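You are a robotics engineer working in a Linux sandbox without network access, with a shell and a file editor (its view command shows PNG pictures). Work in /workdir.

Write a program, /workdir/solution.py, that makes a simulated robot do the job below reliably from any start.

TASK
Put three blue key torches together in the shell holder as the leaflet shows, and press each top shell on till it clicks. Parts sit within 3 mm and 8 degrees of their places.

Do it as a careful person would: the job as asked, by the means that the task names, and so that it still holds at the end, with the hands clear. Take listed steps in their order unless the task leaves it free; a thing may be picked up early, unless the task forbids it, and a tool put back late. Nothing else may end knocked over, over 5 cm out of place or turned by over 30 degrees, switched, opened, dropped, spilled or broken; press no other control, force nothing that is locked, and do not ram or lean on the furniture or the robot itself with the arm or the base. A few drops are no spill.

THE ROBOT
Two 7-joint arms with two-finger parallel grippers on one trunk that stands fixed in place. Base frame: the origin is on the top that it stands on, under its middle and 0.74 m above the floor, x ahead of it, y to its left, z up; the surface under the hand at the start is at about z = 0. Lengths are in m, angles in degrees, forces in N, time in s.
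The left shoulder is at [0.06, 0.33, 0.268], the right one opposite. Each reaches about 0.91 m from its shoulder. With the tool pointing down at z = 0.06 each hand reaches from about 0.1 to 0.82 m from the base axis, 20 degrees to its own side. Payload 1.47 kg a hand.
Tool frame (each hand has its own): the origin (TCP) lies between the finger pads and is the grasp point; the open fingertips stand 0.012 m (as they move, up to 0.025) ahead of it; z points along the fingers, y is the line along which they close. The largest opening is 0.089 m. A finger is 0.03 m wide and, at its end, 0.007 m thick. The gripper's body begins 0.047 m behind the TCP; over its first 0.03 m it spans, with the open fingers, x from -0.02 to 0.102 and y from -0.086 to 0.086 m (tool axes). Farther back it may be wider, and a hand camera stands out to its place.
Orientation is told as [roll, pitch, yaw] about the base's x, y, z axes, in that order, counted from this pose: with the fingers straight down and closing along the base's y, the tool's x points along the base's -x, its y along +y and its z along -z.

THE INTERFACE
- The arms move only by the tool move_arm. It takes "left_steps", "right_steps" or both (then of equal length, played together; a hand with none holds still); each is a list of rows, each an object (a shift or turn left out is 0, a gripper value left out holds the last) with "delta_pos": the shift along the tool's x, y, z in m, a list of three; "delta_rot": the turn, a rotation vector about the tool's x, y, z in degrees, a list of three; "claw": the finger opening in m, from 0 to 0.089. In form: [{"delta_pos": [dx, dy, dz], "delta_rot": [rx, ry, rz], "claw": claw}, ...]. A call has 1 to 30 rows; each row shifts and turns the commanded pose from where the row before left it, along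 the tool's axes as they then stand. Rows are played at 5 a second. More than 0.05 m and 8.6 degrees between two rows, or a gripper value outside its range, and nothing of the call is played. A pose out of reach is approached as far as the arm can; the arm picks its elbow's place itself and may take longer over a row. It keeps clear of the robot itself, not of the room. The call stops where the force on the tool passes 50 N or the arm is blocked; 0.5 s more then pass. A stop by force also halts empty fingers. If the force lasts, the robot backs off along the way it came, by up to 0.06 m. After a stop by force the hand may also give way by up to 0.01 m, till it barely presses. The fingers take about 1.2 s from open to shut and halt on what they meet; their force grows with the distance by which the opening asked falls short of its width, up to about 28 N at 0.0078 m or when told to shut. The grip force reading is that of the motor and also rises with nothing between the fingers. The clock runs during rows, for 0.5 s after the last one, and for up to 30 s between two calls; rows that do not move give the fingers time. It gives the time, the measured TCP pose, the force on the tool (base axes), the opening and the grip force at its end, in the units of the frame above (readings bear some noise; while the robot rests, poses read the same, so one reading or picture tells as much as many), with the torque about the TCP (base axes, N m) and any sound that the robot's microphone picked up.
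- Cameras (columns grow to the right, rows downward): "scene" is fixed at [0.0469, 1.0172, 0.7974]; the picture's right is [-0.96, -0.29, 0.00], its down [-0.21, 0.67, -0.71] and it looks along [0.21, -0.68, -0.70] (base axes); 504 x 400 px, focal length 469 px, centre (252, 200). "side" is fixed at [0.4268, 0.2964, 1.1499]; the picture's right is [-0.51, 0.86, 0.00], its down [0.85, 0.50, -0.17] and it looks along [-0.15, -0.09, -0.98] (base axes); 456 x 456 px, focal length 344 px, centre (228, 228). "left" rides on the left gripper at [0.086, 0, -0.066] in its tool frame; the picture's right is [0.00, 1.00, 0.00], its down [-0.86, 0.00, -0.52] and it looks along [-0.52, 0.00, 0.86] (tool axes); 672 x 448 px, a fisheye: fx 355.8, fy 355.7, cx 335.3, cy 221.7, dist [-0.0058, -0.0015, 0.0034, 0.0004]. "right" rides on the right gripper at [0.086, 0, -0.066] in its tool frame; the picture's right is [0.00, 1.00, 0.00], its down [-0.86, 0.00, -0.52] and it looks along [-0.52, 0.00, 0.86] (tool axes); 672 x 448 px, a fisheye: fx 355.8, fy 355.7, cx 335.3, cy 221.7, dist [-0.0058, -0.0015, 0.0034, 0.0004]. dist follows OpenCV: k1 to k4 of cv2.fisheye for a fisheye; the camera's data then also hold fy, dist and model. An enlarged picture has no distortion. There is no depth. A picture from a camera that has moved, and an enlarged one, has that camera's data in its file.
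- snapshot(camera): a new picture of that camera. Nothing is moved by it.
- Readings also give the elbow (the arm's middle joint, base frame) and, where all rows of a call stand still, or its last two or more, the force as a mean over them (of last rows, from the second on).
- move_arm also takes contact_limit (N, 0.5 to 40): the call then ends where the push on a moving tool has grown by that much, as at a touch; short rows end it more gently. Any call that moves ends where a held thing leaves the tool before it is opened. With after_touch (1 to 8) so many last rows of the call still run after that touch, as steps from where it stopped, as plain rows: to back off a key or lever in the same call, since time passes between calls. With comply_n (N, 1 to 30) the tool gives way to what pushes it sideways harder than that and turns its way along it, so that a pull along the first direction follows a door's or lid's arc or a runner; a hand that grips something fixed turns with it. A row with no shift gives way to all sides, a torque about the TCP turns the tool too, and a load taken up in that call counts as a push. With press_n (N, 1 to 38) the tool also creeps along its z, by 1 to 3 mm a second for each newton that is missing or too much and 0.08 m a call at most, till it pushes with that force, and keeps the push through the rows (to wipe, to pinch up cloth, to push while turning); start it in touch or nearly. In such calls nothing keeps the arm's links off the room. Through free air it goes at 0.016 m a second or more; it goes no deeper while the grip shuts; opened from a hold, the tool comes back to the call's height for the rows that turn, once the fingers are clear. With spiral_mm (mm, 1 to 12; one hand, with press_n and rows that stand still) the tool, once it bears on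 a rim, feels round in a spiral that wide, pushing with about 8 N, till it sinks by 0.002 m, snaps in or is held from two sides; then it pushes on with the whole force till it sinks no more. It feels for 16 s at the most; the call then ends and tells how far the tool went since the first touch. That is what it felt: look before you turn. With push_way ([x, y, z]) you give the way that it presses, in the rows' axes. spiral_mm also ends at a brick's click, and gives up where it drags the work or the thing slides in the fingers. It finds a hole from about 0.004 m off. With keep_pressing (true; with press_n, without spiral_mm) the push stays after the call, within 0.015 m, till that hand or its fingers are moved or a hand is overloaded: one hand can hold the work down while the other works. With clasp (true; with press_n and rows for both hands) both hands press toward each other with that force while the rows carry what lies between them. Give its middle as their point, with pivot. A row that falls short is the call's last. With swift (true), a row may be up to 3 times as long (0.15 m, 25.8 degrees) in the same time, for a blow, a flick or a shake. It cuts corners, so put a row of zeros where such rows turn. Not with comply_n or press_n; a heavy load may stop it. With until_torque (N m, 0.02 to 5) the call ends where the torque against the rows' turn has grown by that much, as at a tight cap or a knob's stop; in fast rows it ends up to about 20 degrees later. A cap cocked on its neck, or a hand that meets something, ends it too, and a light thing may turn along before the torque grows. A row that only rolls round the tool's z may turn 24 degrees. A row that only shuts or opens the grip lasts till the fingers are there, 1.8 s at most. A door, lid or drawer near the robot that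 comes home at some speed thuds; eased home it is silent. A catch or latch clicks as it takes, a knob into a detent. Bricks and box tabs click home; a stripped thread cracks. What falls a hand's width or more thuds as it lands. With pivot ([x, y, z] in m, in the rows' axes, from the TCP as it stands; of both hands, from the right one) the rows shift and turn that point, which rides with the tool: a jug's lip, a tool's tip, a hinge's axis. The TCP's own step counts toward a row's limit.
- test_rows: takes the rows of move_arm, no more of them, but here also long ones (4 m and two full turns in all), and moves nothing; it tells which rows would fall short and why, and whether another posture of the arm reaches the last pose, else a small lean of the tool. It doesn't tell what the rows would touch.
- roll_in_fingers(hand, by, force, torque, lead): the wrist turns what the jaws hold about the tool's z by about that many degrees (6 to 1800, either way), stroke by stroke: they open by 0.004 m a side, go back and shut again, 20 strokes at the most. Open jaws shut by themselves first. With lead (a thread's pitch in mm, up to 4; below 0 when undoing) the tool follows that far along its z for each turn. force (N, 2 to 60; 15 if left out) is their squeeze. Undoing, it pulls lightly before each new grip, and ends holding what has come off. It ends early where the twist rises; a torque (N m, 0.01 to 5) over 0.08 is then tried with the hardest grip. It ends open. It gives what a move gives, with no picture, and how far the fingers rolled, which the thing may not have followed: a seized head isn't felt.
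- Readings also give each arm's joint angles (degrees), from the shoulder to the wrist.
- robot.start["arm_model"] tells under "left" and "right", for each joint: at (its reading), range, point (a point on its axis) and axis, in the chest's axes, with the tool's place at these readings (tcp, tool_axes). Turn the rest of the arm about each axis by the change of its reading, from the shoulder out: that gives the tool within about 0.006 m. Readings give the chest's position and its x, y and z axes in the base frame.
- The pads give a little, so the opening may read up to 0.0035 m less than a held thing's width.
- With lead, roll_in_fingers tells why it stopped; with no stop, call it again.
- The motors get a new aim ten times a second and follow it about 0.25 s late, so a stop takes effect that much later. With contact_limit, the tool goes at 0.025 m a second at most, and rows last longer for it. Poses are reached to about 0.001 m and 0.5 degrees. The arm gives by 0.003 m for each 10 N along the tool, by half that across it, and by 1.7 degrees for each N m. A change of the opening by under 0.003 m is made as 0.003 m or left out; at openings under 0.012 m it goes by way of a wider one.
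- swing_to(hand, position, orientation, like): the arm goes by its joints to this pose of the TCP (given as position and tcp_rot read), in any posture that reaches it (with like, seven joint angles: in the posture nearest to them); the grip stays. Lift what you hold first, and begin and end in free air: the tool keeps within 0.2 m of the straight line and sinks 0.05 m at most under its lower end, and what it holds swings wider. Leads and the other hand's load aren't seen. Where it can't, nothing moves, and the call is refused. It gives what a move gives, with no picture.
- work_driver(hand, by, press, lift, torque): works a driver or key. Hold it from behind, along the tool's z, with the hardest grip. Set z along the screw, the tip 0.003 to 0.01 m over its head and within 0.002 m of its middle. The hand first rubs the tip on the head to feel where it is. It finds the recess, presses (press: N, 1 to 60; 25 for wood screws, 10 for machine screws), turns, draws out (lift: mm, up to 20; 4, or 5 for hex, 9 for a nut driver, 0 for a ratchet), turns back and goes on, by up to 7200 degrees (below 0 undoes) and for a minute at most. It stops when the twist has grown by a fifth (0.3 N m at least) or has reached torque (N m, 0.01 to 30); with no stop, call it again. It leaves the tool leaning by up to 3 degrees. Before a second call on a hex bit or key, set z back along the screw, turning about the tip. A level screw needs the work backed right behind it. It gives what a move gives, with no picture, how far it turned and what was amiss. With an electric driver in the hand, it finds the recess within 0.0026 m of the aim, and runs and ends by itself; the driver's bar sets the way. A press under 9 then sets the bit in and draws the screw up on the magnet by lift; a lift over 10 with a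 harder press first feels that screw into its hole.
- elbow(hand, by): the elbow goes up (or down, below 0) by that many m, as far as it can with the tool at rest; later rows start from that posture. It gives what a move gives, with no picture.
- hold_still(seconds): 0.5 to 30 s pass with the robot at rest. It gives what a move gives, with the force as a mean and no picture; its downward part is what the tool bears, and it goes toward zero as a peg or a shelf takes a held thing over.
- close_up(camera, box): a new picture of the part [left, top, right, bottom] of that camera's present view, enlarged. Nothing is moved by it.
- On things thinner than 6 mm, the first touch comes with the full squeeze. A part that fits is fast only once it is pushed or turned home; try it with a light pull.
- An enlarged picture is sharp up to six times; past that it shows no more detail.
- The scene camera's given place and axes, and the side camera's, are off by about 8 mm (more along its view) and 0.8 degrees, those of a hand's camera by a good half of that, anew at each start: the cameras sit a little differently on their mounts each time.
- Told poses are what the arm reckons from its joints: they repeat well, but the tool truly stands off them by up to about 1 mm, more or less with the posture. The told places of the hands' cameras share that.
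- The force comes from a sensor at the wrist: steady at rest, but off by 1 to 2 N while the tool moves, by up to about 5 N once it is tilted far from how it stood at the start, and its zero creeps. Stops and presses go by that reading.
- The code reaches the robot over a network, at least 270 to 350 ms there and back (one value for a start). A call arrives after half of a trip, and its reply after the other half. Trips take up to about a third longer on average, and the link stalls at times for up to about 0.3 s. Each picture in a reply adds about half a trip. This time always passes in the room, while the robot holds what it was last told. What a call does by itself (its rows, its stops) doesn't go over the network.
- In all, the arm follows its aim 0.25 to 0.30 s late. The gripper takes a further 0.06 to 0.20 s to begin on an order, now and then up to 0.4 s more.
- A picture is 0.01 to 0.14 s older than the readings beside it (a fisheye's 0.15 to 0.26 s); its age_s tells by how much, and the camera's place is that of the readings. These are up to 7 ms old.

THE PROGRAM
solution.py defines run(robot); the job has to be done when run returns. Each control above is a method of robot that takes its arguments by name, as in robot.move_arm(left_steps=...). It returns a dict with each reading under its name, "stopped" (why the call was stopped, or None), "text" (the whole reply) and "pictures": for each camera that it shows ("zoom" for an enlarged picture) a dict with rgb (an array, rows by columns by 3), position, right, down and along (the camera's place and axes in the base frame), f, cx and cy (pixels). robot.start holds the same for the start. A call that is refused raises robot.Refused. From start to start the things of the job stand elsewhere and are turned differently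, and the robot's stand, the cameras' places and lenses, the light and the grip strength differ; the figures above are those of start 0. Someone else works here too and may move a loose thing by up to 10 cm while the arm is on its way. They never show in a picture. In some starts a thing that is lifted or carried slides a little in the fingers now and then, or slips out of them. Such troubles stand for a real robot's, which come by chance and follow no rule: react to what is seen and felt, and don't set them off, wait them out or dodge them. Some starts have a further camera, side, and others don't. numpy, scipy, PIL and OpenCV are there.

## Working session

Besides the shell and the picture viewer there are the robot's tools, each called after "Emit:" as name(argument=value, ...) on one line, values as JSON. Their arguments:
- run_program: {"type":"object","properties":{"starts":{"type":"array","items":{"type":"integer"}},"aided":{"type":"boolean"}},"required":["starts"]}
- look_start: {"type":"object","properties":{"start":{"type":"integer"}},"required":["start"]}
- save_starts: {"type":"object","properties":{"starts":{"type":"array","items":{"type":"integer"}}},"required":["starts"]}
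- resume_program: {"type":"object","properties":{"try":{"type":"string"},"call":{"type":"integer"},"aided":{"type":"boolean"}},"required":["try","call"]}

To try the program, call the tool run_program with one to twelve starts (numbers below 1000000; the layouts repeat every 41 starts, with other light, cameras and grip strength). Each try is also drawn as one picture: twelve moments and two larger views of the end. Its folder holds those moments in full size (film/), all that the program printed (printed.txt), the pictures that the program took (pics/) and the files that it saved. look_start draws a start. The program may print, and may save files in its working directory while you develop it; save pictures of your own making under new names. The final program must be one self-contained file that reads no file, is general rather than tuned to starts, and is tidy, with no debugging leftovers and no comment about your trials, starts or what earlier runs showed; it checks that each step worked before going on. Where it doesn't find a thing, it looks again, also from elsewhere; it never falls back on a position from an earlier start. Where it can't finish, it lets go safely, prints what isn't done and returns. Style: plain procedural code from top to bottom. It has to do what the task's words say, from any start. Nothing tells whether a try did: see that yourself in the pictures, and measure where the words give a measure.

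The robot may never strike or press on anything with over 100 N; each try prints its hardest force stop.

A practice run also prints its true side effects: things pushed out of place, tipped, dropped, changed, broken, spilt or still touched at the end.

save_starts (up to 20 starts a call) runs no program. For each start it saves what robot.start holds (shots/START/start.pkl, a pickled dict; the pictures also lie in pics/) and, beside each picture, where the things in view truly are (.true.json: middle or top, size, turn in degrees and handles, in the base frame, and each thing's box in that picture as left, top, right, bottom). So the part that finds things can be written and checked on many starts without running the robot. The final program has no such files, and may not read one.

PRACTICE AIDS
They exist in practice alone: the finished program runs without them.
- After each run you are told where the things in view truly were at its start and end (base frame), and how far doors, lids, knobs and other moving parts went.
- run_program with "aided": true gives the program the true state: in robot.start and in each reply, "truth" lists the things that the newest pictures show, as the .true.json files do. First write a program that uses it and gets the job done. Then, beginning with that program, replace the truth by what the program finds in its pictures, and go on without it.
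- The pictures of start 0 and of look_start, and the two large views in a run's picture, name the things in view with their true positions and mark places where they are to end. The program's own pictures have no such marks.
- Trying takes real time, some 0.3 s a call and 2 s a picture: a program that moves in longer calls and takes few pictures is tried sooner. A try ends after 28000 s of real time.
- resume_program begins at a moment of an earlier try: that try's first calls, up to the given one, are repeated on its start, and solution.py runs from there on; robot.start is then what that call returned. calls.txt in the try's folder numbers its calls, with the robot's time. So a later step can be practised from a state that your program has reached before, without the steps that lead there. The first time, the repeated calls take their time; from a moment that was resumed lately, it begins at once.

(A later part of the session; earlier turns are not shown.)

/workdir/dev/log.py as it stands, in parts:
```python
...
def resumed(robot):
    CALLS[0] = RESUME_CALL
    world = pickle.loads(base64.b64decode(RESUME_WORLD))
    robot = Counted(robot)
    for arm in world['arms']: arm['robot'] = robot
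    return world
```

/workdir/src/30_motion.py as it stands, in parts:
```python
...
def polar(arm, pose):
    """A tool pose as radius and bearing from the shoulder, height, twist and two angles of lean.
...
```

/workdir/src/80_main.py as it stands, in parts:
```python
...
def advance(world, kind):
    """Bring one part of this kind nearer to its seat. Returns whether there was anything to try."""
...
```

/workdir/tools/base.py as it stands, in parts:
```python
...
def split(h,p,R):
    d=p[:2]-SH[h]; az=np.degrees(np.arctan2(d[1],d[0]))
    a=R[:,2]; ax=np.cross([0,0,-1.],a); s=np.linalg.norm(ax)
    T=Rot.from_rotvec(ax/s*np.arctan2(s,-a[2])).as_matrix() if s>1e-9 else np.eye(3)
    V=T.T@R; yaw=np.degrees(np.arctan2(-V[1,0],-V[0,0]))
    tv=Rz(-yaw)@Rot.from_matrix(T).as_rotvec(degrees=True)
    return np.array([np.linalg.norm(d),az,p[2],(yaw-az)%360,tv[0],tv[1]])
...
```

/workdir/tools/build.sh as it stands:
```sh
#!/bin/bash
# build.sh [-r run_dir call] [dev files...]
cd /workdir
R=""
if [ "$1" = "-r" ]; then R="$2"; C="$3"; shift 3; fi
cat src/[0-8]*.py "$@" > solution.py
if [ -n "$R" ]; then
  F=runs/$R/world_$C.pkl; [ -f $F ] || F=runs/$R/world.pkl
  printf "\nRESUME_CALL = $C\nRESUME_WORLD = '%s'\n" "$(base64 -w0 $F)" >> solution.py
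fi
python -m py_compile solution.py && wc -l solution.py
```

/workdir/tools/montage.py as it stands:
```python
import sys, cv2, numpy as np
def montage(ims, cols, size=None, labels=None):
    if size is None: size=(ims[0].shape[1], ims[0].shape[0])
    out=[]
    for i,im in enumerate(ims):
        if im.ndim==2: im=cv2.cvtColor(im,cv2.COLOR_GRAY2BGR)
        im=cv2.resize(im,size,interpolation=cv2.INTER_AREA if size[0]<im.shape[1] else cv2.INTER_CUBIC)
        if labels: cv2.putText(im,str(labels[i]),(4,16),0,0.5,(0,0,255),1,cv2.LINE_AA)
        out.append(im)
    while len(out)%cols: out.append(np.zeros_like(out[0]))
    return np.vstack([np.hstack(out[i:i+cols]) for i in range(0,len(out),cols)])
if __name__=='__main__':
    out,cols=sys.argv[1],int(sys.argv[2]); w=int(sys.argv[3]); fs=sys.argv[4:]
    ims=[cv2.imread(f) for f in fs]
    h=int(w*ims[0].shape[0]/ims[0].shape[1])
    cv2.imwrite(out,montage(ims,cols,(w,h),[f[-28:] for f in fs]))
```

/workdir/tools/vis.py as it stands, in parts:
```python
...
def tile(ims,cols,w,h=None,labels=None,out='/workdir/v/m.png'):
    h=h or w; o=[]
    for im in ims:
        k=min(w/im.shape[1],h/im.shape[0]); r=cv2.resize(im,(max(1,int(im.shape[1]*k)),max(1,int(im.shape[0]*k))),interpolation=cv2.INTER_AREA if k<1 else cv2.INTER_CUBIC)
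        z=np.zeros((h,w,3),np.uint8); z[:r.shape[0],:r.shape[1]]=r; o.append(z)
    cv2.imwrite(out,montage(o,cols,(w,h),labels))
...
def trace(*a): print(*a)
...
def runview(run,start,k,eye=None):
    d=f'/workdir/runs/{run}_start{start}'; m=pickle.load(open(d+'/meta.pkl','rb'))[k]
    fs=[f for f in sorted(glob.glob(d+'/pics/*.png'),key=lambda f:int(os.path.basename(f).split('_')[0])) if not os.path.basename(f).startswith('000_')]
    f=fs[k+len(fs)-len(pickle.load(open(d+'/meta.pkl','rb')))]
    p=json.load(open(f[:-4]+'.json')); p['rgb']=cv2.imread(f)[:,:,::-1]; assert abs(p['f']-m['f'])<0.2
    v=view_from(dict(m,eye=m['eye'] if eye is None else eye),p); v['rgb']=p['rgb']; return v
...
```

```bash
cd /workdir; grep -n "saved" runs/020_start6/log.txt | head -3; sed -n '57,66p;100,126p' runs/020_start6/log.txt | sed 's/  */ /g; s/\[ /[/g' | cut -c1-170; echo; sed -n '171,186p' runs/020_start7/log.txt | sed 's/  */ /g; s/\[ /[/g' | cut -c1-170; grep "grip off" runs/020_start7/log.txt | sed -n '7,15p'; echo;  sed -n '60,70p;255,265p' runs/020_start2/log.txt | sed 's/  */ /g; s/\[ /[/g' | cut -c1-170
```

```text
58:=== saved at call 103 cpu 50.12
61:=== saved at call 105 cpu 50.23
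72:=== saved at call 120 cpu 56.58
 found reflector [332.98 23.83 10.72 -10.02 -11.3 -83.73] -84.18 0.68
=== saved at call 103 cpu 50.12
bottom shell to 0 left price 1.0 
 FELL SHORT left [230.13 217.78 70.94 66.45 -166.57 0.38] 43.63 18.9 None
=== saved at call 105 cpu 50.23
bottom shell to 0 left price 0.0 
[53] look bottom shell left [561.09 553.93 -0.27 -0.16 -0.37 -20.56] moved [2.55 1.37 0.52 0.32 -0.41 -0.17] [0.69, 0.69, 0.14]
 lower 5 [0.01 -0.21 5.77] [0.21 -0.41 -0.06] [0. 0.6 -0.5] 56.0
 lower 0 [0.01 0.09 -0.23] [-0.19 -0.01 -0.16] [-0.2 0.3 -0.5] 56.0
 gripped -0.23 44.0 21.7 [-0.37 0.11 -0.46] [0.01 -0.01 -0.03]
[63] nest 1 [-0.73 -0.49 0.05 -0.11 0.23 0.19] 0.71
 check bottom shell [-0.73 -0.5 0.05 -0.14 0.23 0.19] 0.71 
=== saved at call 161 cpu 68.32
bottom shell to 2 left price 0.0 
[64] look bottom shell left [242.3 226.11 0.42 -0.26 0.12 43.23] moved [1.95 0.95 -1. -0.21 -0.5 -0.27] [0.72, 0.72, 0.12]
 lower 5 [0.22 -0.16 21.15] [0.09 0.11 0.13] [-0.4 -0.1 -0.4] 56.0
 gripped 21.15 56.0 0.1 [-0.4 -0.1 -0.4] [0.22 -0.16 21.15]
 GRIP FAILED
 opened 56.0 [-0.39 -0.14 -0.33]
=== saved at call 168 cpu 70.52
bottom shell to 2 left price 4.0 
[65] look bottom shell left [241.84 225.99 -0.11 -0.2 0.11 43.19] moved [-0.41 0.23 -0.53 0.06 -0.03 -0.04] [0.72, 0.72, 0.13]
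 lower 5 [-0.52 0.18 23.68] [0.04 0.07 0.09] [0.2 0.3 0.1] 56.0
 gripped 23.68 56.0 0.1 [0.2 0.3 0.1] [-0.52 0.18 23.68]
 GRIP FAILED
 opened 56.0 [0.19 0.25 0.07]
=== saved at call 175 cpu 72.76
bottom shell to 2 left price 0.6 relay
 FELL SHORT left [225.85 215.61 73.6 62.03 -156.77 6.8 ] 6.04 150.02 None
=== saved at call 176 cpu 72.9
bottom shell to 2 left price 0.6 relay
 FELL SHORT left [234.39 223.62 73.54 -62.16 156.98 6.25] 0.54 3.79 None
=== saved at call 177 cpu 73.05
bottom shell to 2 left price 0.6 relay
 FELL SHORT left [234.39 223.62 73.54 -162.68 -64.41 -16.93] 0.34 76.43 None
=== saved at call 178 cpu 73.19
bottom shell to 2 left price 0.6 relay

[82] nest 0 [0.56 0.21 0.25 0.09 -0.37 0.21] 0.64
[83] check cell module [-0.5 -1.13 1.42 -2.5 -0.99 -0.1 ] 0.77 
=== saved at call 254 cpu 96.13
reflector to 1 right price 1.0 
[84] look reflector right [130.46 -195.32 10.45 -17.82 -4.47 -147.49] moved [0.41 1.63 0.61 -0.17 -0.13 -0.02] [0.78, 0.78, 0.24]
 lower 5 [0.63 -0.47 5.32] [0.05 -0.04 -0.15] [-0.3 -0.2 -0.2] 40.0
 lower 0 [-0.17 0.23 0.42] [0.06 -0.03 0.34] [0. -0.2 -0.3] 40.0
 gripped 0.42 27.2 16.1 [-0.13 -0.18 -0.24] [-0.27 0.03 0.12]
[85] held [-0.33 -0.36 1.19 0.39 -6.1 0.72] 0.49 gap 27.2
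 held [-0.33 -0.36 1.19 0.39 -6.1 0.72] 0.49 gap 27.2
 grip off 5.27 0.27 6.18
[86] nest 1 [-0.91 -0.56 -0.01 -0.31 -0.35 -0.36] 0.7
 GIVING UP THIS GRIP
[87] held [0.13 0.02 -0.15 0.11 0.1 0.17] 0.46 gap 27.2
 held [0.13 0.02 -0.16 1.48 0.2 0.27] 0.46 gap 27.2
 lower 5 [0.24 0.71 4.61] [0.19 0.08 0.23] [-0.2 -0.1 -0.2] 27.2
  grip off 2.77 1.2 1.48
  grip off 5.27 0.27 6.18
  grip off 5.57 1.05 6.95
  grip off 5.62 0.12 6.4
  grip off 5.78 0.41 6.92
  grip off 5.13 0.46 6.55
  grip off 5.84 0.3 6.48
  grip off 5.37 0.52 6.83
  grip off 1.75 -0.53 1.04

=== saved at call 82 cpu 60.52
bottom shell to 2 left price 2.0 
[45] look bottom shell left [195.07 759.01 -0.09 -0.27 -0.37 -107.47] moved [-1.69 -1.74 0.05 -0.21 -0.13 0.15] [0.68, 0.68, 0.12]
 lower 5 [0.18 0.18 4.47] [0.12 -0.13 0.03] [-0.1 0.4 0.3] 56.0
 lower 0 [-0.62 0.88 0.47] [0.12 -0.03 0.03] [-0.4 0.1 0.5] 56.0
 gripped 0.47 43.9 17.6 [-0.09 0.26 0.49] [-0.32 0.58 0.57]
[46] held [-0.2 1.69 3.91 6.79 1.8 -0.88] 0.57 gap 43.6
 grip off 1.68 -0.28 6.74
[47] nest 2 [-0.32 -0.25 -0.78 0.46 -0.14 0.1 ] 0.77
 GIVING UP THIS GRIP
[48] held [0.03 -0.07 0. -0.05 -0.03 -0.02] 0.6 gap 43.6
=== saved at call 371 cpu 143.96
button to 1 left price 0.8 
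[121] look button left [469.7 544.05 0.78 -0.23 -0.16 -46.19] moved [0.63 0.68 1.69 -0.14 -0.67 -0.08] [0.79, 0.79, 0.32]
 lower 5 [0.08 0.49 4.86] [0.06 -0.27 0.01] [0.6 0.4 0.4] 23.7
 lower -9 [-0.72 0.99 -2.24] [-0.04 -0.37 0.01] [0.2 0.7 0.7] 23.7
 gripped -0.38 11.6 21.5 [0.67 0.92 0.08] [-0.22 -0.31 -0.44]
[122] held [-4.51 -0.54 1.42 -0.41 1.42 -0.48] 0.72 gap 11.6
 grip off 4.4 4.52 1.39
[123] nest 1 [-0.27 0.86 -0.37 0.28 -0.1 0.38] 0.69
 GIVING UP THIS GRIP
[124] held [3.81 0.01 -4.2 0.36 -1.62 0.37] 0.83 gap 11.6
```

```bash
cd /workdir; cat > /tmp/a.py <<'E'
exec(open('/workdir/tools/vis.py').read())
ims=[]
for run,s,k in (('020',7,84),('020',7,85),('020',7,87),('020',2,46),('020',2,122),('020',2,124)):
    v=runview(run,s,k); ims.append(np.ascontiguousarray(v['rgb'][::-1,::-1,::-1]))
tile(ims,3,480)
E
python /tmp/a.py; sed -n '136,182p' runs/020_start2/log.txt | grep -v "lower\|opened"| sed 's/  */ /g; s/\[ /[/g' | cut -c1-200
cat > dev/reach.py <<'E'

_note = note
def note(arm, reply):
    stopped = _note(arm, reply)
    h = arm['hand']
    lines = [l for l in reply['text'].split('\n') if not l.startswith(('left_', 'right_', 'chest', 'time'))]
    trace('      N', h, reply[h + '_joint angles'], polar(arm, arm['pose']), lines)
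    return stopped
def run(robot):
    world = resumed(robot)
    arm = world['arms'][0]
    note(arm, robot.start)
    for k in range(3):
        advance(world, 'bottom shell')
E
tools/build.sh -r 020_start6 161 dev/log.py dev/reach.py
```

```text
=== saved at call 181 cpu 87.43
cell module to 1 left price 0.0 
[65] look cell module left [90.86 605.6 -1.2 -0.75 0.3 103.65] moved [0.13 -0.14 0.38 -0.65 0.39 0.12] [0.89, 0.89, 0.56]
 gripped 0.07 14.0 17.8 [0. 0.36 0.48] [0.24 -0.38 0.17]
 FELL SHORT left [350.39 366.09 84.86 179.8 0.06 -0.04] 198.51 55.27 stopped in row 8 (left hand): the held thing left the tool; the commanded pose is now the measured one
 LOST cell module [252.06 543.65 48.84 -0.22 0.2 55.45] 6.4 time: 428.4 ng left the tool; the commanded pose is now the measured one
[66] [67] [68] [69] [70] [71] [72] [73] identify pale [230.75 566.59] [('cell', (0.31)), ('cell', (0.28)), ('cell', (0.12)), ('refl', (0.17)), ('refl', (0.17)), ('refl', (0.16))]
[74] identify pale [214.81 584.04] [('cell', (0.35)), ('cell', (0.3)), ('cell', (0.16)), ('refl', (0.17)), ('refl', (0.16)), ('refl', (0.16))]
[75] [76] [77] identify pale [212.59 564.63] [('cell', (0.32)), ('cell', (0.24)), ('cell', (0.24)), ('refl', (0.21)), ('refl', (0.15)), ('refl', (0.13))]
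[78] [79] identify pale [505.66 -446.99] [('cell', (0.4)), ('cell', (0.31)), ('cell', (0.27)), ('refl', (0.33)), ('refl', (0.33)), ('refl', (0.33))]
[80] [81] identify pale [312.48 -274.49] [('cell', (0.25)), ('cell', (0.13)), ('cell', (0.1)), ('refl', (0.24)), ('refl', (0.13)), ('refl', (0.11))]
[82] [83] identify pale [333.73 -268.34] [('cell', (0.13)), ('cell', (0.1)), ('cell', (0.09)), ('refl', (0.17)), ('refl', (0.16)), ('refl', (0.1))]
[84] [85] identify pale [230.76 560.46] [('cell', (0.34)), ('cell', (0.31)), ('cell', (0.3)), ('refl', (0.21)), ('refl', (0.21)), ('refl', (0.2))]
[86] [87] identify pale [222.58 580.19] [('cell', (0.28)), ('cell', (0.26)), ('cell', (0.23)), ('refl', (0.21)), ('refl', (0.13)), ('refl', (0.11))]
[88] [89] [90] [91] identify pale [264.89 186.7 ] [('cell', (0.27)), ('cell', (0.1)), ('cell', (0.07)), ('refl', (0.15)), ('refl', (0.15)), ('refl', (0.12))]
[92] [93] [94] identify pale [517.13 -420.74] [('cell', (0.36)), ('cell', (0.33)), ('cell', (0.33)), ('refl', (0.29)), ('refl', (0.28)), ('refl', (0.23))]
[95] identify pale [478.39 -445.05] [('cell', (0.3)), ('cell', (0.3)), ('cell', (0.29)), ('refl', (0.35)), ('refl', (0.17)), ('refl', (0.16))]
[96] [97] [98] identify pale [341.09 -299.13] [('cell', (0.13)), ('cell', (0.12)), ('cell', (0.09)), ('refl', (0.16)), ('refl', (0.16)), ('refl', (0.11))]
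=== saved at call 250 cpu 110.99
cell module to 1 left price 2.86 
[99] look cell module left [467.39 619.69 -0.6 -0.64 0.11 127.85] moved [2.18 -1.34 0.57 -0.27 0.31 0.3 ] [0.87, 0.87, 0.55]
 gripped 0.08 14.0 20.9 [0.21 0.65 0.22] [0.44 -0.48 -0.22]
[100] held [-0.85 0.03 -0.63 0.05 0.46 -0.9 ] 0.74 gap 14.0
 grip off 0 0.15 0.73
[101] nest 1 [-0.92 -0.72 -0.75 -0.35 0.37 0. ] 0.67
 left cell module 4.85 spare 0 nudge (0, 0)
 STUCK
[102] held [-0.18 -0.02 -0.16 -0.09 0.07 0.01] 0.75 gap 14.0
 grip off 0 0.31 0.76
[103] nest 1 [-0.16 -0.69 -0.56 -0.21 0.22 0.56] 0.66
 left cell module -1.04 spare 0 nudge (0, 0.5)
[104] nest 1 [0.73 -0.36 -0.47 -0.2 0.16 0.08] 0.7
 check bottom shell [0.73 -0.35 -0.48 -0.17 0.16 0.08] 0.7 
 check cell module [-0.36 -0.32 -1.1 -0.19 -0.12 0.81] 0.8 
=== saved at call 280 cpu 116.62
NO WAY cell module
reflector to 0 left price 0.6 relay
1531 solution.py
```

View /workdir/v/m.png

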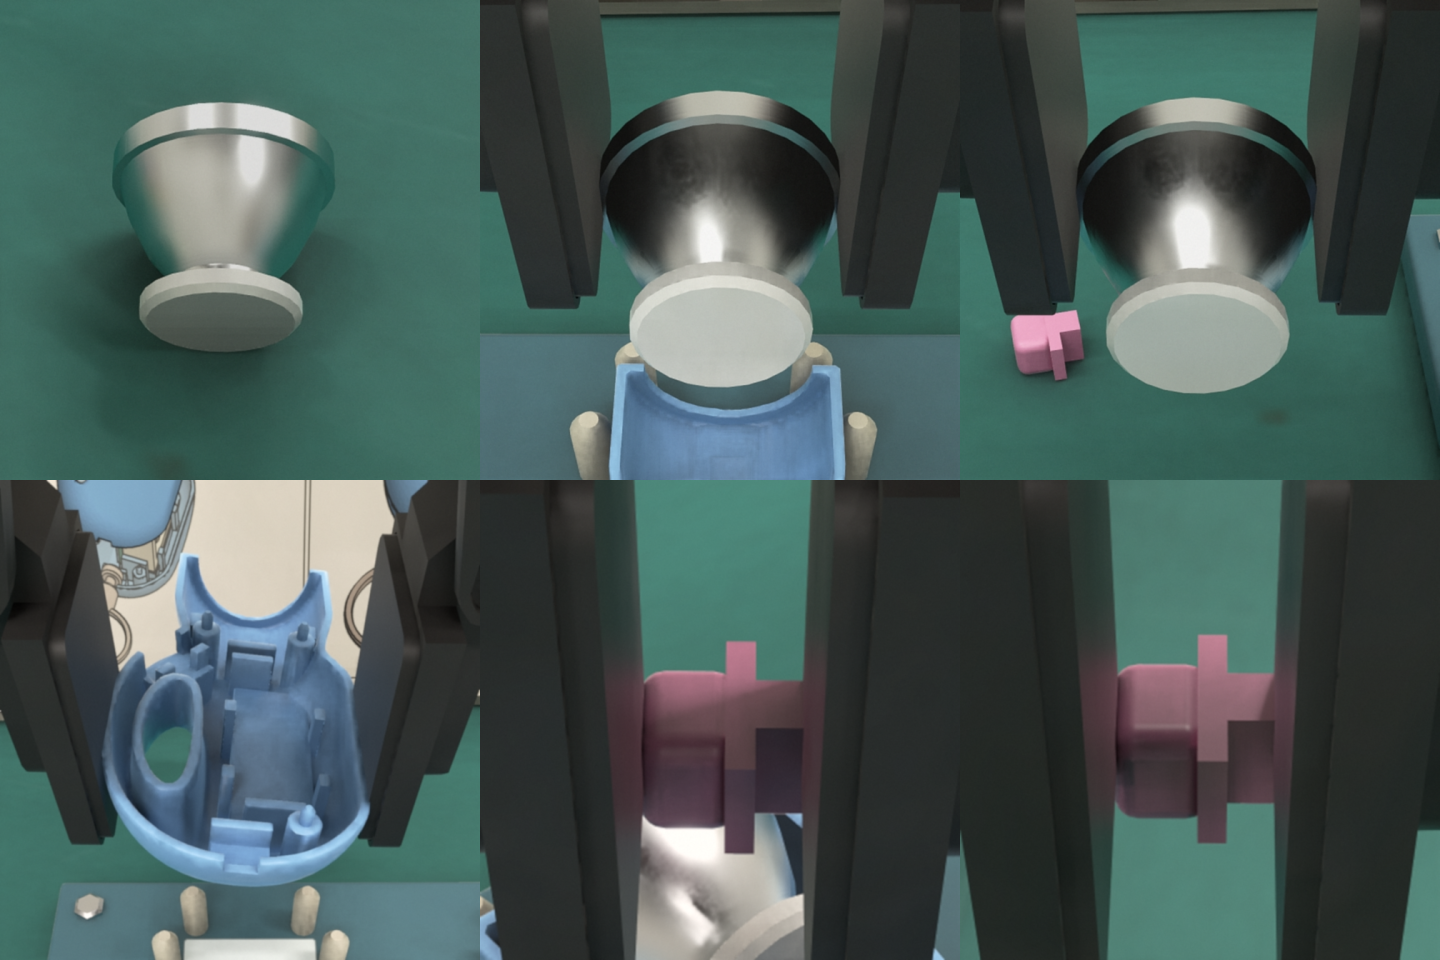

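Emit:
resume_program(try="020_start6", call=161)

```text
start 6: the program ran to its end; ended at 406 s after 15 calls; force stops 0; side effects: none; picture: runs/021_start6/film.png
truly, at the start (base frame, m): bottom shell middle [0.603, 0.453, 0.01], turned -4.0 degrees; cell module middle [0.346, 0.348, 0.009], turned 96.0 degrees; lamp reflector middle [0.334, 0.023, 0.011], turned -84.0 degrees; large button middle [0.245, 0.401, 0.004], turned 92.0 degrees; swivel ring middle [0.268, -0.029, 0.013], turned 0.0 degrees; bottom shell middle [0.24, 0.228, 0.01], turned 43.0 degrees; cell module middle [0.139, 0.405, 0.009], turned -85.0 degrees; lamp reflector middle [0.158, 0.084, 0.012], turned -140.0 degrees; swivel ring middle [0.268, -0.085, 0.013], turned 0.0 degrees; bottom shell middle [0.563, 0.558, 0.01], turned -21.0 degrees; cell module middle [0.24, 0.529, 0.009], turned 58.0 degrees; lamp reflector middle [0.235, 0.11, 0.012], turned 72.0 degrees; large button middle [0.497, 0.418, 0.004], turned -145.0 degrees; swivel ring middle [0.268, -0.141, 0.013], turned 0.0 degrees; top shell middle [0.403, -0.264, 0.008], turned 116.0 degrees; top shell middle [0.104, -0.027, 0.008], turned 114.0 degrees
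truly, at the end (base frame, m): bottom shell middle [0.384, 0.173, 0.018], turned 0.0 degrees; cell module middle [0.346, 0.348, 0.009], turned 96.0 degrees; lamp reflector middle [0.334, 0.023, 0.011], turned -84.0 degrees; large button middle [0.245, 0.401, 0.004], turned 92.0 degrees; swivel ring middle [0.268, -0.029, 0.013], turned 0.0 degrees; bottom shell middle [0.24, 0.228, 0.01], turned 43.0 degrees; lamp reflector middle [0.158, 0.084, 0.012], turned -140.0 degrees; large button middle [0.15, 0.2, 0.004], turned -161.0 degrees; swivel ring middle [0.268, -0.085, 0.013], turned 0.0 degrees; bottom shell middle [0.385, 0.094, 0.018], turned 0.0 degrees; cell module middle [0.24, 0.529, 0.009], turned 58.0 degrees; lamp reflector middle [0.235, 0.11, 0.012], turned 72.0 degrees; large button middle [0.497, 0.418, 0.004], turned -145.0 degrees; swivel ring middle [0.268, -0.141, 0.013], turned 0.0 degrees; top shell middle [0.403, -0.264, 0.008], turned 116.0 degrees; top shell middle [0.104, -0.027, 0.008], turned 114.0 degrees
```

```bash
cd /workdir; ls; ls src dev tools; wc -l src/*; cat runs/021_start6/log.txt | cut -c1-400 | head -80
```

```text
__pycache__
dev
pics
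runs
shots
solution.py
src
start0
tools
v
dev:
btn.py
fingers.py
first.py
log.py
reach.py
steps.py
stock.py
survey.py
topviews.py

src:
00_head.py
10_mesh.py
15_models.py
20_fit.py
30_motion.py
40_look.py
45_room.py
50_find.py
60_grip.py
70_handle.py
80_main.py

tools:
base.py
brief.sh
build.sh
cal0.py
cal0r.py
cal1.py
ed.py
fit_finger.py
fit_holder.py
fit_refl.py
fit_shell.py
fit_small.py
fit_top.py
fit_top2.py
geo.py
he0_left.npy
he0_right.npy
montage.py
odd.sh
outline.pkl
outline.py
shell_T.pkl
shell_p.npy
stats.py
t1.py
t2.py
t3.py
top_p.pkl
top_p2.pkl
vis.py
zm.py
   61 src/00_head.py
   76 src/10_mesh.py
  121 src/15_models.py
  214 src/20_fit.py
   99 src/30_motion.py
   75 src/40_look.py
  119 src/45_room.py
  237 src/50_find.py
  120 src/60_grip.py
  293 src/70_handle.py
   66 src/80_main.py
 1481 total
      N left [-69.2, 59.3, 98.8, 144.7, -64.3, 70.2, 73.6] [356.61 -26.44  92.2  206.74  -0.    -0.3 ] ['2.96 times; it has an f, cx and cy of its own']
bottom shell to 2 left price 0.0 
      N left [-130.7, 44.2, 155.1, 179.4, -24.1, 44.9, 92.1] [204.35 -33.5   70.8  257.1   -0.1   -0.4 ] ["left joints allow a turn about the tool's z of: [0.0, -90.0]"]
[0]   look bottom shell left [241.75 226.12  -0.15  -0.21   0.15  43.25] moved [ 1.56  1.34 -1.59 -0.16 -0.5  -0.25] [0.71, 0.71, 0.12]
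      N left [-133.6, 40.4, 157.6, 180.5, -21.9, 40.1, 89.7] [202.37 -33.06  58.6  256.56  -0.2   -0.4 ] ["left joints allow a turn about the tool's z of: [0.0, -90.0]"]
      N left [-134.7, 38.2, 158.9, 180.9, -20.8, 37.6, 88.8] [202.29 -32.98  53.1  256.47  -0.2   -0.4 ] ["left hand out of reach, approached as far as the arm can: row 3 (row 3: the arm would meet the robot's body; short by 0.004 m and 0.0 degrees)", "left joints allow a turn about the tool's z of: [0.0, -90.0]"]
      N left [-134.7, 38.2, 158.9, 180.8, -20.8, 37.7, 88.8] [202.51 -32.97  53.3  256.47  -0.2   -0.4 ] ["left hand out of reach, approached as far as the arm can: row 1 (row 1: the arm would meet the robot's body; short by 0.003 m and 0.0 degrees)", "left joints allow a turn about the tool's z of: [0.0, -90.0]"]
    lower 5 [-0.15  0.06 22.82] [ 0.34 -0.19 -0.25] [-0.4  0.  -0.1] 56.0
  gripped 22.82 56.0 0.1 [-0.4  0.  -0.1] [-0.15  0.06 22.82]
  GRIP FAILED
      N left [-134.7, 38.2, 158.9, 180.8, -20.8, 37.7, 88.8] [202.51 -32.97  53.3  256.47  -0.2   -0.4 ] ["left joints allow a turn about the tool's z of: [0.0, -90.0]"]
  opened 56.0 [-0.4   0.   -0.32]
      N left [-132.1, 44.9, 156.1, 179.9, -23.4, 45.0, 90.9] [202.26 -33.01  70.8  256.41  -0.    -0.4 ] ["left joints allow a turn about the tool's z of: [0.0, -90.0]"]
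=== saved at call 168 cpu 2.51
bottom shell to 2 left price 4.0 
      N left [-132.2, 45.2, 156.1, 180.0, -23.6, 44.9, 90.8] [202.84 -33.01  71.   256.21   0.3   -0.2 ] ["left joints allow a turn about the tool's z of: [0.0, -90.0]"]
[1]   look bottom shell left [241.67 225.93   0.01  -0.23   0.15  43.23] moved [-0.19 -0.08  0.16 -0.02  0.01 -0.02] [0.71, 0.71, 0.13]
      N left [-135.5, 40.7, 160.0, 181.1, -20.1, 39.4, 88.1] [202.48 -32.91  58.4  256.11   0.3   -0.2 ] ["left joints allow a turn about the tool's z of: [0.0, -90.0]"]
      N left [-135.5, 39.8, 159.8, 181.2, -20.3, 38.4, 88.1] [202.45 -32.94  56.2  256.14   0.3   -0.2 ] ["left hand out of reach, approached as far as the arm can: row 3 (row 3: the arm would meet the robot's body; short by 0.003 m and 0.0 degrees)", "left joints allow a turn about the tool's z of: [0.0, -90.0]"]
      N left [-135.5, 39.9, 159.8, 181.2, -20.3, 38.4, 88.1] [202.54 -32.93  56.3  256.13   0.3   -0.2 ] ["left hand out of reach, approached as far as the arm can: row 1 (row 1: the arm would meet the robot's body; short by 0.003 m and 0.0 degrees)", "left joints allow a turn about the tool's z of: [0.0, -90.0]"]
    lower 5 [ 0.04  0.33 25.66] [-0.14  0.02  0.03] [ 0.  -0.2  0. ] 56.0
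  gripped 25.66 56.0 0.1 [ 0.  -0.2  0. ] [ 0.04  0.33 25.66]
  GRIP FAILED
      N left [-135.5, 39.9, 159.8, 181.2, -20.3, 38.4, 88.1] [202.54 -32.93  56.3  256.13   0.3   -0.2 ] ["left joints allow a turn about the tool's z of: [0.0, -90.0]"]
  opened 56.0 [ 0.09 -0.18  0.  ]
      N left [-132.3, 45.6, 156.1, 180.1, -23.7, 45.1, 90.7] [202.71 -32.9   71.3  256.1    0.4   -0.2 ] ["left joints allow a turn about the tool's z of: [0.0, -90.0]"]
=== saved at call 175 cpu 4.54
bottom shell to 2 left price 0.6 relay
      N left [-132.4, 46.7, 158.1, 181.0, -24.4, 44.8, 63.5] [202.55 -33.3   71.7  227.19   0.2    1.8 ] ["left hand out of reach, approached as far as the arm can: row 5 (row 5: the arm would meet the robot's body; short by 0.0 m and 7.0 degrees)", "left joints allow a turn about the tool's z of: [0.0, -110.0]"]
  FELL SHORT left [ 225.7   215.56   73.63   62.07 -156.72    6.86] 5.21 150.78 None
=== saved at call 176 cpu 4.67
```

```bash
cd /workdir; cat src/00_head.py src/30_motion.py src/40_look.py src/45_room.py
```

```text
"""Assemble three key torches in the shell holder.

Lengths are in mm and angles in degrees, except at the robot's interface.
A pose is a 4 x 4 matrix. A torch's frame has x along the lamp's axis towards
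the mouth, y towards the finger hole, and z = 0 under its bottom shell.
"""
from functools import lru_cache

import cv2
import numpy as np
from scipy import ndimage
from scipy.optimize import least_squares
from scipy.spatial import ConvexHull
from scipy.spatial.transform import Rotation

# ------------------------------------------------------------------ poses


def shift(x=0.0, y=0.0, z=0.0):
    pose = np.eye(4)
    pose[:3, 3] = x, y, z
    return pose


def turn(x=0.0, y=0.0, z=0.0):
    """The pose that turns by this rotation vector."""
    pose = np.eye(4)
    pose[:3, :3] = cv2.Rodrigues(np.radians([x, y, z], dtype=float))[0]
    return pose


def pose_from(six):
    return shift(*six[:3]) @ turn(*six[3:6])


def six_of(pose):
    return np.r_[pose[:3, 3], Rotation.from_matrix(pose[:3, :3]).as_rotvec(degrees=True)]


def inverse(pose):
    return np.linalg.inv(pose)


def apply(pose, points):
    return np.asarray(points, float) @ pose[:3, :3].T + pose[:3, 3]


def yaw_of(pose):
    return np.degrees(np.arctan2(pose[1, 0], pose[0, 0]))


def norm(vectors):
    return np.linalg.norm(vectors, axis=-1)


def gap_between(a, b):
    """Distance and angle between two poses."""
    six = six_of(inverse(a) @ b)
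    return norm(six[:3]), norm(six[3:])




# ------------------------------------------------------------------ moving an arm

DOWN = np.diag([-1.0, 1.0, -1.0, 1.0])
WIDEST = 88.9


def hand_pose(x, y, z, yaw, pitch=0.0):
    return shift(x, y, z) @ turn(z=yaw) @ turn(y=pitch) @ DOWN


def note(arm, reply):
    """Keep the readings of a reply, and return why its call was stopped."""
    hand = arm['hand']
    angles = Rotation.from_euler('xyz', reply[hand + '_tcp_rot'], degrees=True).as_rotvec(degrees=True)
    arm['pose'] = shift(*np.multiply(reply[hand + '_position'], 1000)) @ turn(*angles) @ DOWN
    arm['gap'] = 1000 * reply[hand + '_finger_gap']
    arm['force'] = np.array(reply.get(hand + '_mean force', reply[hand + '_contact_force']))
    arm['squeeze'] = reply[hand + '_grasp_force']
    arm['wrist'] = reply[hand + '_joint angles'][6]
    arm['text'] = reply.get('text', '')
    return reply.get('stopped')


def polar(arm, pose):
    """A tool pose as radius and bearing from the shoulder, height, twist and two angles of lean.

    The twist runs from 0 to 360, and the wrist can't pass from one end to the other.
    """
    x, y = pose[:2, 3] - arm['shoulder'][:2]
    bearing = np.degrees(np.arctan2(y, x))
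    axis = np.cross([0, 0, -1], pose[:3, 2])
    lean = axis * np.degrees(np.arctan2(norm(axis), -pose[2, 2])) / (norm(axis) + 1e-12)
    yaw = yaw_of(turn(*-lean) @ pose @ DOWN)
    return np.r_[np.hypot(x, y), bearing, pose[2, 3], (yaw - bearing) % 360, apply(turn(z=-yaw), lean)[:2]]


def unpolar(arm, radius, bearing, height, twist, roll=0.0, pitch=0.0):
    foot = shift(*arm['shoulder'][:2]) @ turn(z=bearing) @ shift(radius, 0, height)
    return foot @ turn(z=twist) @ turn(roll, pitch) @ DOWN


def path(arm, goals, step=40.0, start=None):
    """Poses round the shoulder through the goals, near enough to each other to be rows."""
    a = polar(arm, arm['pose'] if start is None else start)
    if start is None:
        a[3] += 360 * np.round((180 + arm['side'] * arm['wrist'] - a[3]) / 360)
    poses = []
    for goal in goals:
        b = polar(arm, goal)
        d = b - a
        length = norm([d[0], d[2], np.radians(d[1]) * max(a[0], b[0])])
        count = int(max(length / step, (abs(d[1] + d[3]) + norm(d[4:])) / 8) + 0.999) or 1
        poses += [unpolar(arm, *(a + d * (k + 1) / count)) for k in range(count)]
        a = b
    return poses


def rows_through(start, poses):
    steps = [six_of(inverse(a) @ b) for a, b in zip([start] + poses, poses)]
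    return [{'delta_pos': (s[:3] / 1000).tolist(), 'delta_rot': s[3:].tolist()} for s in steps]


def play(arm, rows, **options):
    for k in range(0, len(rows), 30):
        stopped = note(arm, arm['robot'].move_arm(**{arm['hand'] + '_steps': rows[k:k + 30]}, **options))
        if stopped:
            arm['aim'] = arm['pose']
            return stopped
    return None


def move(arm, goals, step=40.0, claw=None, **options):
    """Go through the goals. Of a small miss at the end, the next move makes up half, as the rest is scatter."""
    rows = rows_through(arm['aim'], path(arm, goals, step))
    if claw is not None:
        rows[0]['claw'] = claw / 1000
    stopped = play(arm, rows, **options)
    miss = six_of(inverse(goals[-1]) @ arm['pose'])
    arm['aim'] = arm['pose'] if stopped or np.abs(miss).max() > 1.5 else goals[-1] @ pose_from(miss / 2)
    return stopped


def set_fingers(arm, claw):
    return play(arm, [{'claw': claw / 1000}, {}])


def raised(pose, by):
    return shift(z=by) @ pose


def at_height(pose, height):
    return raised(pose, height - pose[2, 3])


def tip_ahead(gap):
    """How far the fingertips stand ahead of the TCP at this opening."""
    return np.sqrt(55 ** 2 - (gap / 2 - 9) ** 2) - 29.8


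# ------------------------------------------------------------------ taking pictures


def camera_pose(picture):
    pose = shift(*np.multiply(picture['position'], 1000))
    axes = np.stack([picture['right'], picture['down'], picture['along']], 1)
    pose[:3, :3] = Rotation.from_matrix(axes).as_matrix()
    return pose


def lens_of(picture):
    lens = dict(f=picture['f'], centre=np.array([picture['cx'], picture['cy']]) - 0.5,
                size=np.array(np.shape(picture['rgb'])[1::-1]))
    if picture.get('model') == 'fisheye':
        lens['dist'] = np.array(picture['dist'])
    return lens


def finger_pose(gap, yaw):
    return turn(z=yaw) @ shift(0, gap / 2, tip_ahead(gap))


def finger_screens(gap):
    """Triangles, in the tool's frame, that hide what the fingers hide."""
    sections = [(0.6, 16.3, 7.6), (-8, 16.3, 9), (-45, 16.5, 17), (-75, 24, 45)]
    points, faces, _ = loft([wire(rectangle(-x, x, -0.3, y), z)[0] for z, x, y in sections], caps=True)
    return np.vstack([apply(finger_pose(gap, yaw), points)[faces] for yaw in (0, 180)])


def outlook(arm, tool):
    """Where the camera is, and what the fingers hide, with the tool at this pose."""
    return dict(arm=arm, tool=tool, pose=tool @ arm['eye'],
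                screens=apply(inverse(arm['eye']), finger_screens(arm['gap'])))


def screened(view, things):
    """The same view, knowing what these things hide."""
    models = [(inverse(view['pose']) @ thing['pose'], KINDS[thing['kind']]['model']) for thing in things]
    return dict(view, screens=np.vstack([view['screens']] + [apply(p, m['points'])[m['faces']] for p, m in models]))


def view_from(arm, picture):
    image = cv2.GaussianBlur(np.asarray(picture['rgb'], np.float32), (0, 0), 0.6 if 'dist' in picture else 1.0)
    noise = np.median(norm(image[::3, 2::3] - image[::3, :-2:3])) / 2
    return dict(outlook(arm, arm['pose']), **lens_of(picture), image=image, faint=1.0 + 2 * noise)


def wide_view(arm):
    return view_from(arm, arm['robot'].snapshot(camera=arm['hand'])['pictures'][arm['hand']])


def close_view(arm, points, margin=4.0):
    """An enlarged picture that holds these points of the base frame."""
    seen = apply(inverse(arm['pose'] @ arm['eye']), points)
    spots = pixels(arm['lens'], seen)
    room = margin * arm['lens']['f'] / norm(seen).min()
    middle = np.clip((spots.min(0) + spots.max(0)) / 2, 20, arm['lens']['size'] - 20)
    half = max(np.ptp(spots, axis=0).max() / 2 + room, 30)
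    box = np.r_[np.maximum(middle - half, 0), np.minimum(middle + half, arm['lens']['size'])]
    reply = arm['robot'].close_up(camera=arm['hand'], box=[int(edge) for edge in box])
    return view_from(arm, reply['pictures']['zoom'])


def new_arm(robot, hand):
    side = 1 if hand == 'left' else -1
    arm = dict(robot=robot, hand=hand, side=side, parked=False, load=np.zeros((0, 3)), failed=[],
               shoulder=np.array([60.0, 330.0 * side, 268.0]))
    note(arm, robot.start)
    picture = robot.snapshot(camera=hand)['pictures'][hand]
    arm['eye'] = inverse(arm['pose']) @ camera_pose(picture)
    arm['lens'] = lens_of(picture)
    arm['aim'] = arm['pose']
    return arm


# ------------------------------------------------------------------ where a hand can go

HIGH = 330.0
CARRY = 48.0
POSTS = [(60, 330, 60), (60, -330, 60), (0, 0, 34)]


def grid(*ranges):
    """Points all over a box, at most 8 mm apart."""
    axes = [np.linspace(a, b, int(abs(b - a) / 8) + 2) for a, b in ranges]
    return np.stack(np.meshgrid(*axes), -1).reshape(-1, 3)


@lru_cache
def hand_points(gap):
    """Points that outline the fingers, the gripper's body and the camera, in the tool's frame."""
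    tip, half, knuckle = tip_ahead(gap), gap / 2, 53 + 0.4 * gap
    finger = np.vstack([grid((-15.5, 15.5), (half, half + 7), (tip - 38, tip)),
                        grid((-9, 9), (half + 14, half + 14), (tip - 38, tip - 9)),
                        grid((-18, 18), (half + 28, half + 28), (tip - 42, tip - 42)),
                        grid((-18, 18), (knuckle, knuckle), (tip - 85, tip - 55))])
    wrist = [wire(circle(48, 12), z)[0] for z in (-80, -150, -220, -290)]
    return np.vstack([finger, finger * [1, -1, 1], grid((75, 110), (-22, 22), (-58, -58)),
                      grid((112, 112), (-22, 22), (-100, -100)), grid((-56, -56), (-20, 20), (-78, -78))] + wrist)


def room_left(world, points):
    """How far these points keep from the leaflet, the arms' feet and the camera's post."""
    gaps = [norm(points[..., :2] - post[:2]) - post[2] + np.maximum(points[..., 2] - 330, 0) * (post[1] != 0)
            for post in POSTS]
    if world['leaflet'] is not None:
        x, y, z = np.moveaxis(apply(inverse(world['leaflet']), points), -1, 0)
        gaps.append(np.max([0.5 * z - 0.866 * x, np.abs(y) - 212, z - 265, x - 190], 0))
    return np.min(gaps, 0).min(-1)


def in_reach(arm, pose, margin=0.0):
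    """Whether the arm's links and its last joint allow this pose."""
    wrist = apply(pose, [0, 0, -247]) - arm['shoulder']
    along = wrist @ pose[:3, 2]
    across = norm(wrist - along * pose[:3, 2])
    _, bearing, _, twist, _, _ = polar(arm, pose)
    return (norm(wrist[:2]) > (184 + margin if wrist[2] < 130 else 120) and norm(wrist) > 184 + margin
            and norm(wrist[:2] + 2 * arm['shoulder'][:2] * [0, 1]) > 200 + margin
            and np.hypot(along, across - 76) < 634 - margin
            and abs(twist - 180) < 166 - margin and -89 < bearing * arm['side'] < 135)


def route(world, arm, goal, height, gap):
    """Poses by which the hand gets to the goal, all of it above this height, round the leaflet or over it."""
    points = np.vstack([hand_points(gap), arm['load']])
    height += max(pose[2, 3] - apply(pose, points)[:, 2].min() for pose in (arm['pose'], goal))
    ends = [at_height(pose, max(pose[2, 3], height)) for pose in (arm['pose'], goal)]
    a, b = (polar(arm, pose) for pose in ends)
    least = min(8, *(room_left(world, apply(pose, points)) - 2 for pose in ends))
    ways = [[]]
    for radius, level in ((400, 0), (330, 0), (260, 0), (330, 200), (330, HIGH)):
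        ways.append([unpolar(arm, np.clip(p[0], 250, radius), p[1], max(p[2], level), *p[3:]) for p in (a, b)])
    ways.append([at_height(pose, HIGH) for pose in ends])
    for way in ways:
        goals = [ends[0]] + way + [ends[1]]
        if all(room_left(world, apply(pose, points)) > least for pose in path(arm, goals[1:], 20, ends[0])):
            break
    return [pose for pose, last in zip(goals + [goal], [arm['pose']] + goals) if sum(gap_between(pose, last)) > 0.01]


def travel(world, arm, goal, claw=None, step=40.0):
    """Take the hand to the goal, after the other one has made way. Returns whether it got there."""
    for other in world['arms']:
        if other is not arm and not other['parked']:
            park(world, other)
    arm['parked'] = False
    stopped = move(arm, route(world, arm, goal, CARRY, max(arm['gap'], claw or 0)) or [goal], step, claw)
    distance, angle = gap_between(arm['pose'], goal)
    if distance > 8 or angle > 3:
        trace('  FELL SHORT', arm['hand'], six_of(goal), distance, angle, stopped)
    return not stopped and distance < 8 and angle < 3


def park(world, arm):
    arm['parked'] = True
    move(arm, route(world, arm, unpolar(arm, 330, 80 * arm['side'], HIGH, 180), 170, arm['gap']) or [arm['pose']])


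def clear_above(arm, pose, gap):
    """This pose, raised till the hand and its load are over all that lies on the table."""
    return raised(pose, CARRY + 1 - apply(pose, np.vstack([hand_points(gap), arm['load']]))[:, 2].min())


def aimed(arm, target, distance, yaw, pitch):
    """The tool's pose from which the camera looks straight at the target."""
    pose = hand_pose(0, 0, 0, yaw, pitch)
    return shift(*target - apply(pose @ arm['eye'], [0, 0, distance])) @ pose


def lookout(world, arm, target, distance, twist, pitch):
    """A pose, as near to this one as the arm and the room allow, from which the camera sees the target."""
    bearing = polar(arm, shift(*target) @ DOWN)[1]
    for pull in (0, 40, -40, 80, -80, 120, -120, 160, -160, 200, -200, 240, 280, 320, 360):
        for farther in (0, 60, 120):
            aim = target - apply(turn(z=bearing), [pull, 0, 0])
            pose = aimed(arm, aim, distance + farther + 0.6 * abs(pull), bearing + twist, pitch)
            points = apply(pose, hand_points(WIDEST))
            if in_reach(arm, pose, 10) and room_left(world, points) > 15 and points[:, 2].min() > CARRY:
                return pose
    return arm['pose']


def fences(bodies):
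    """Each body of points as the lines round its footprint and its height."""
    return [(ConvexHull(body[:, :2]).equations, body[:, 2].max()) for body in bodies]


def clearance(fenced, points):
    """How far the points keep from the bodies, when they come down from above."""
    return np.min([np.maximum((points[..., :2] @ lines[:, :2].T + lines[:, 2]).max(-1), points[..., 2] - top).min(-1)
                   for lines, top in fenced], 0)
```

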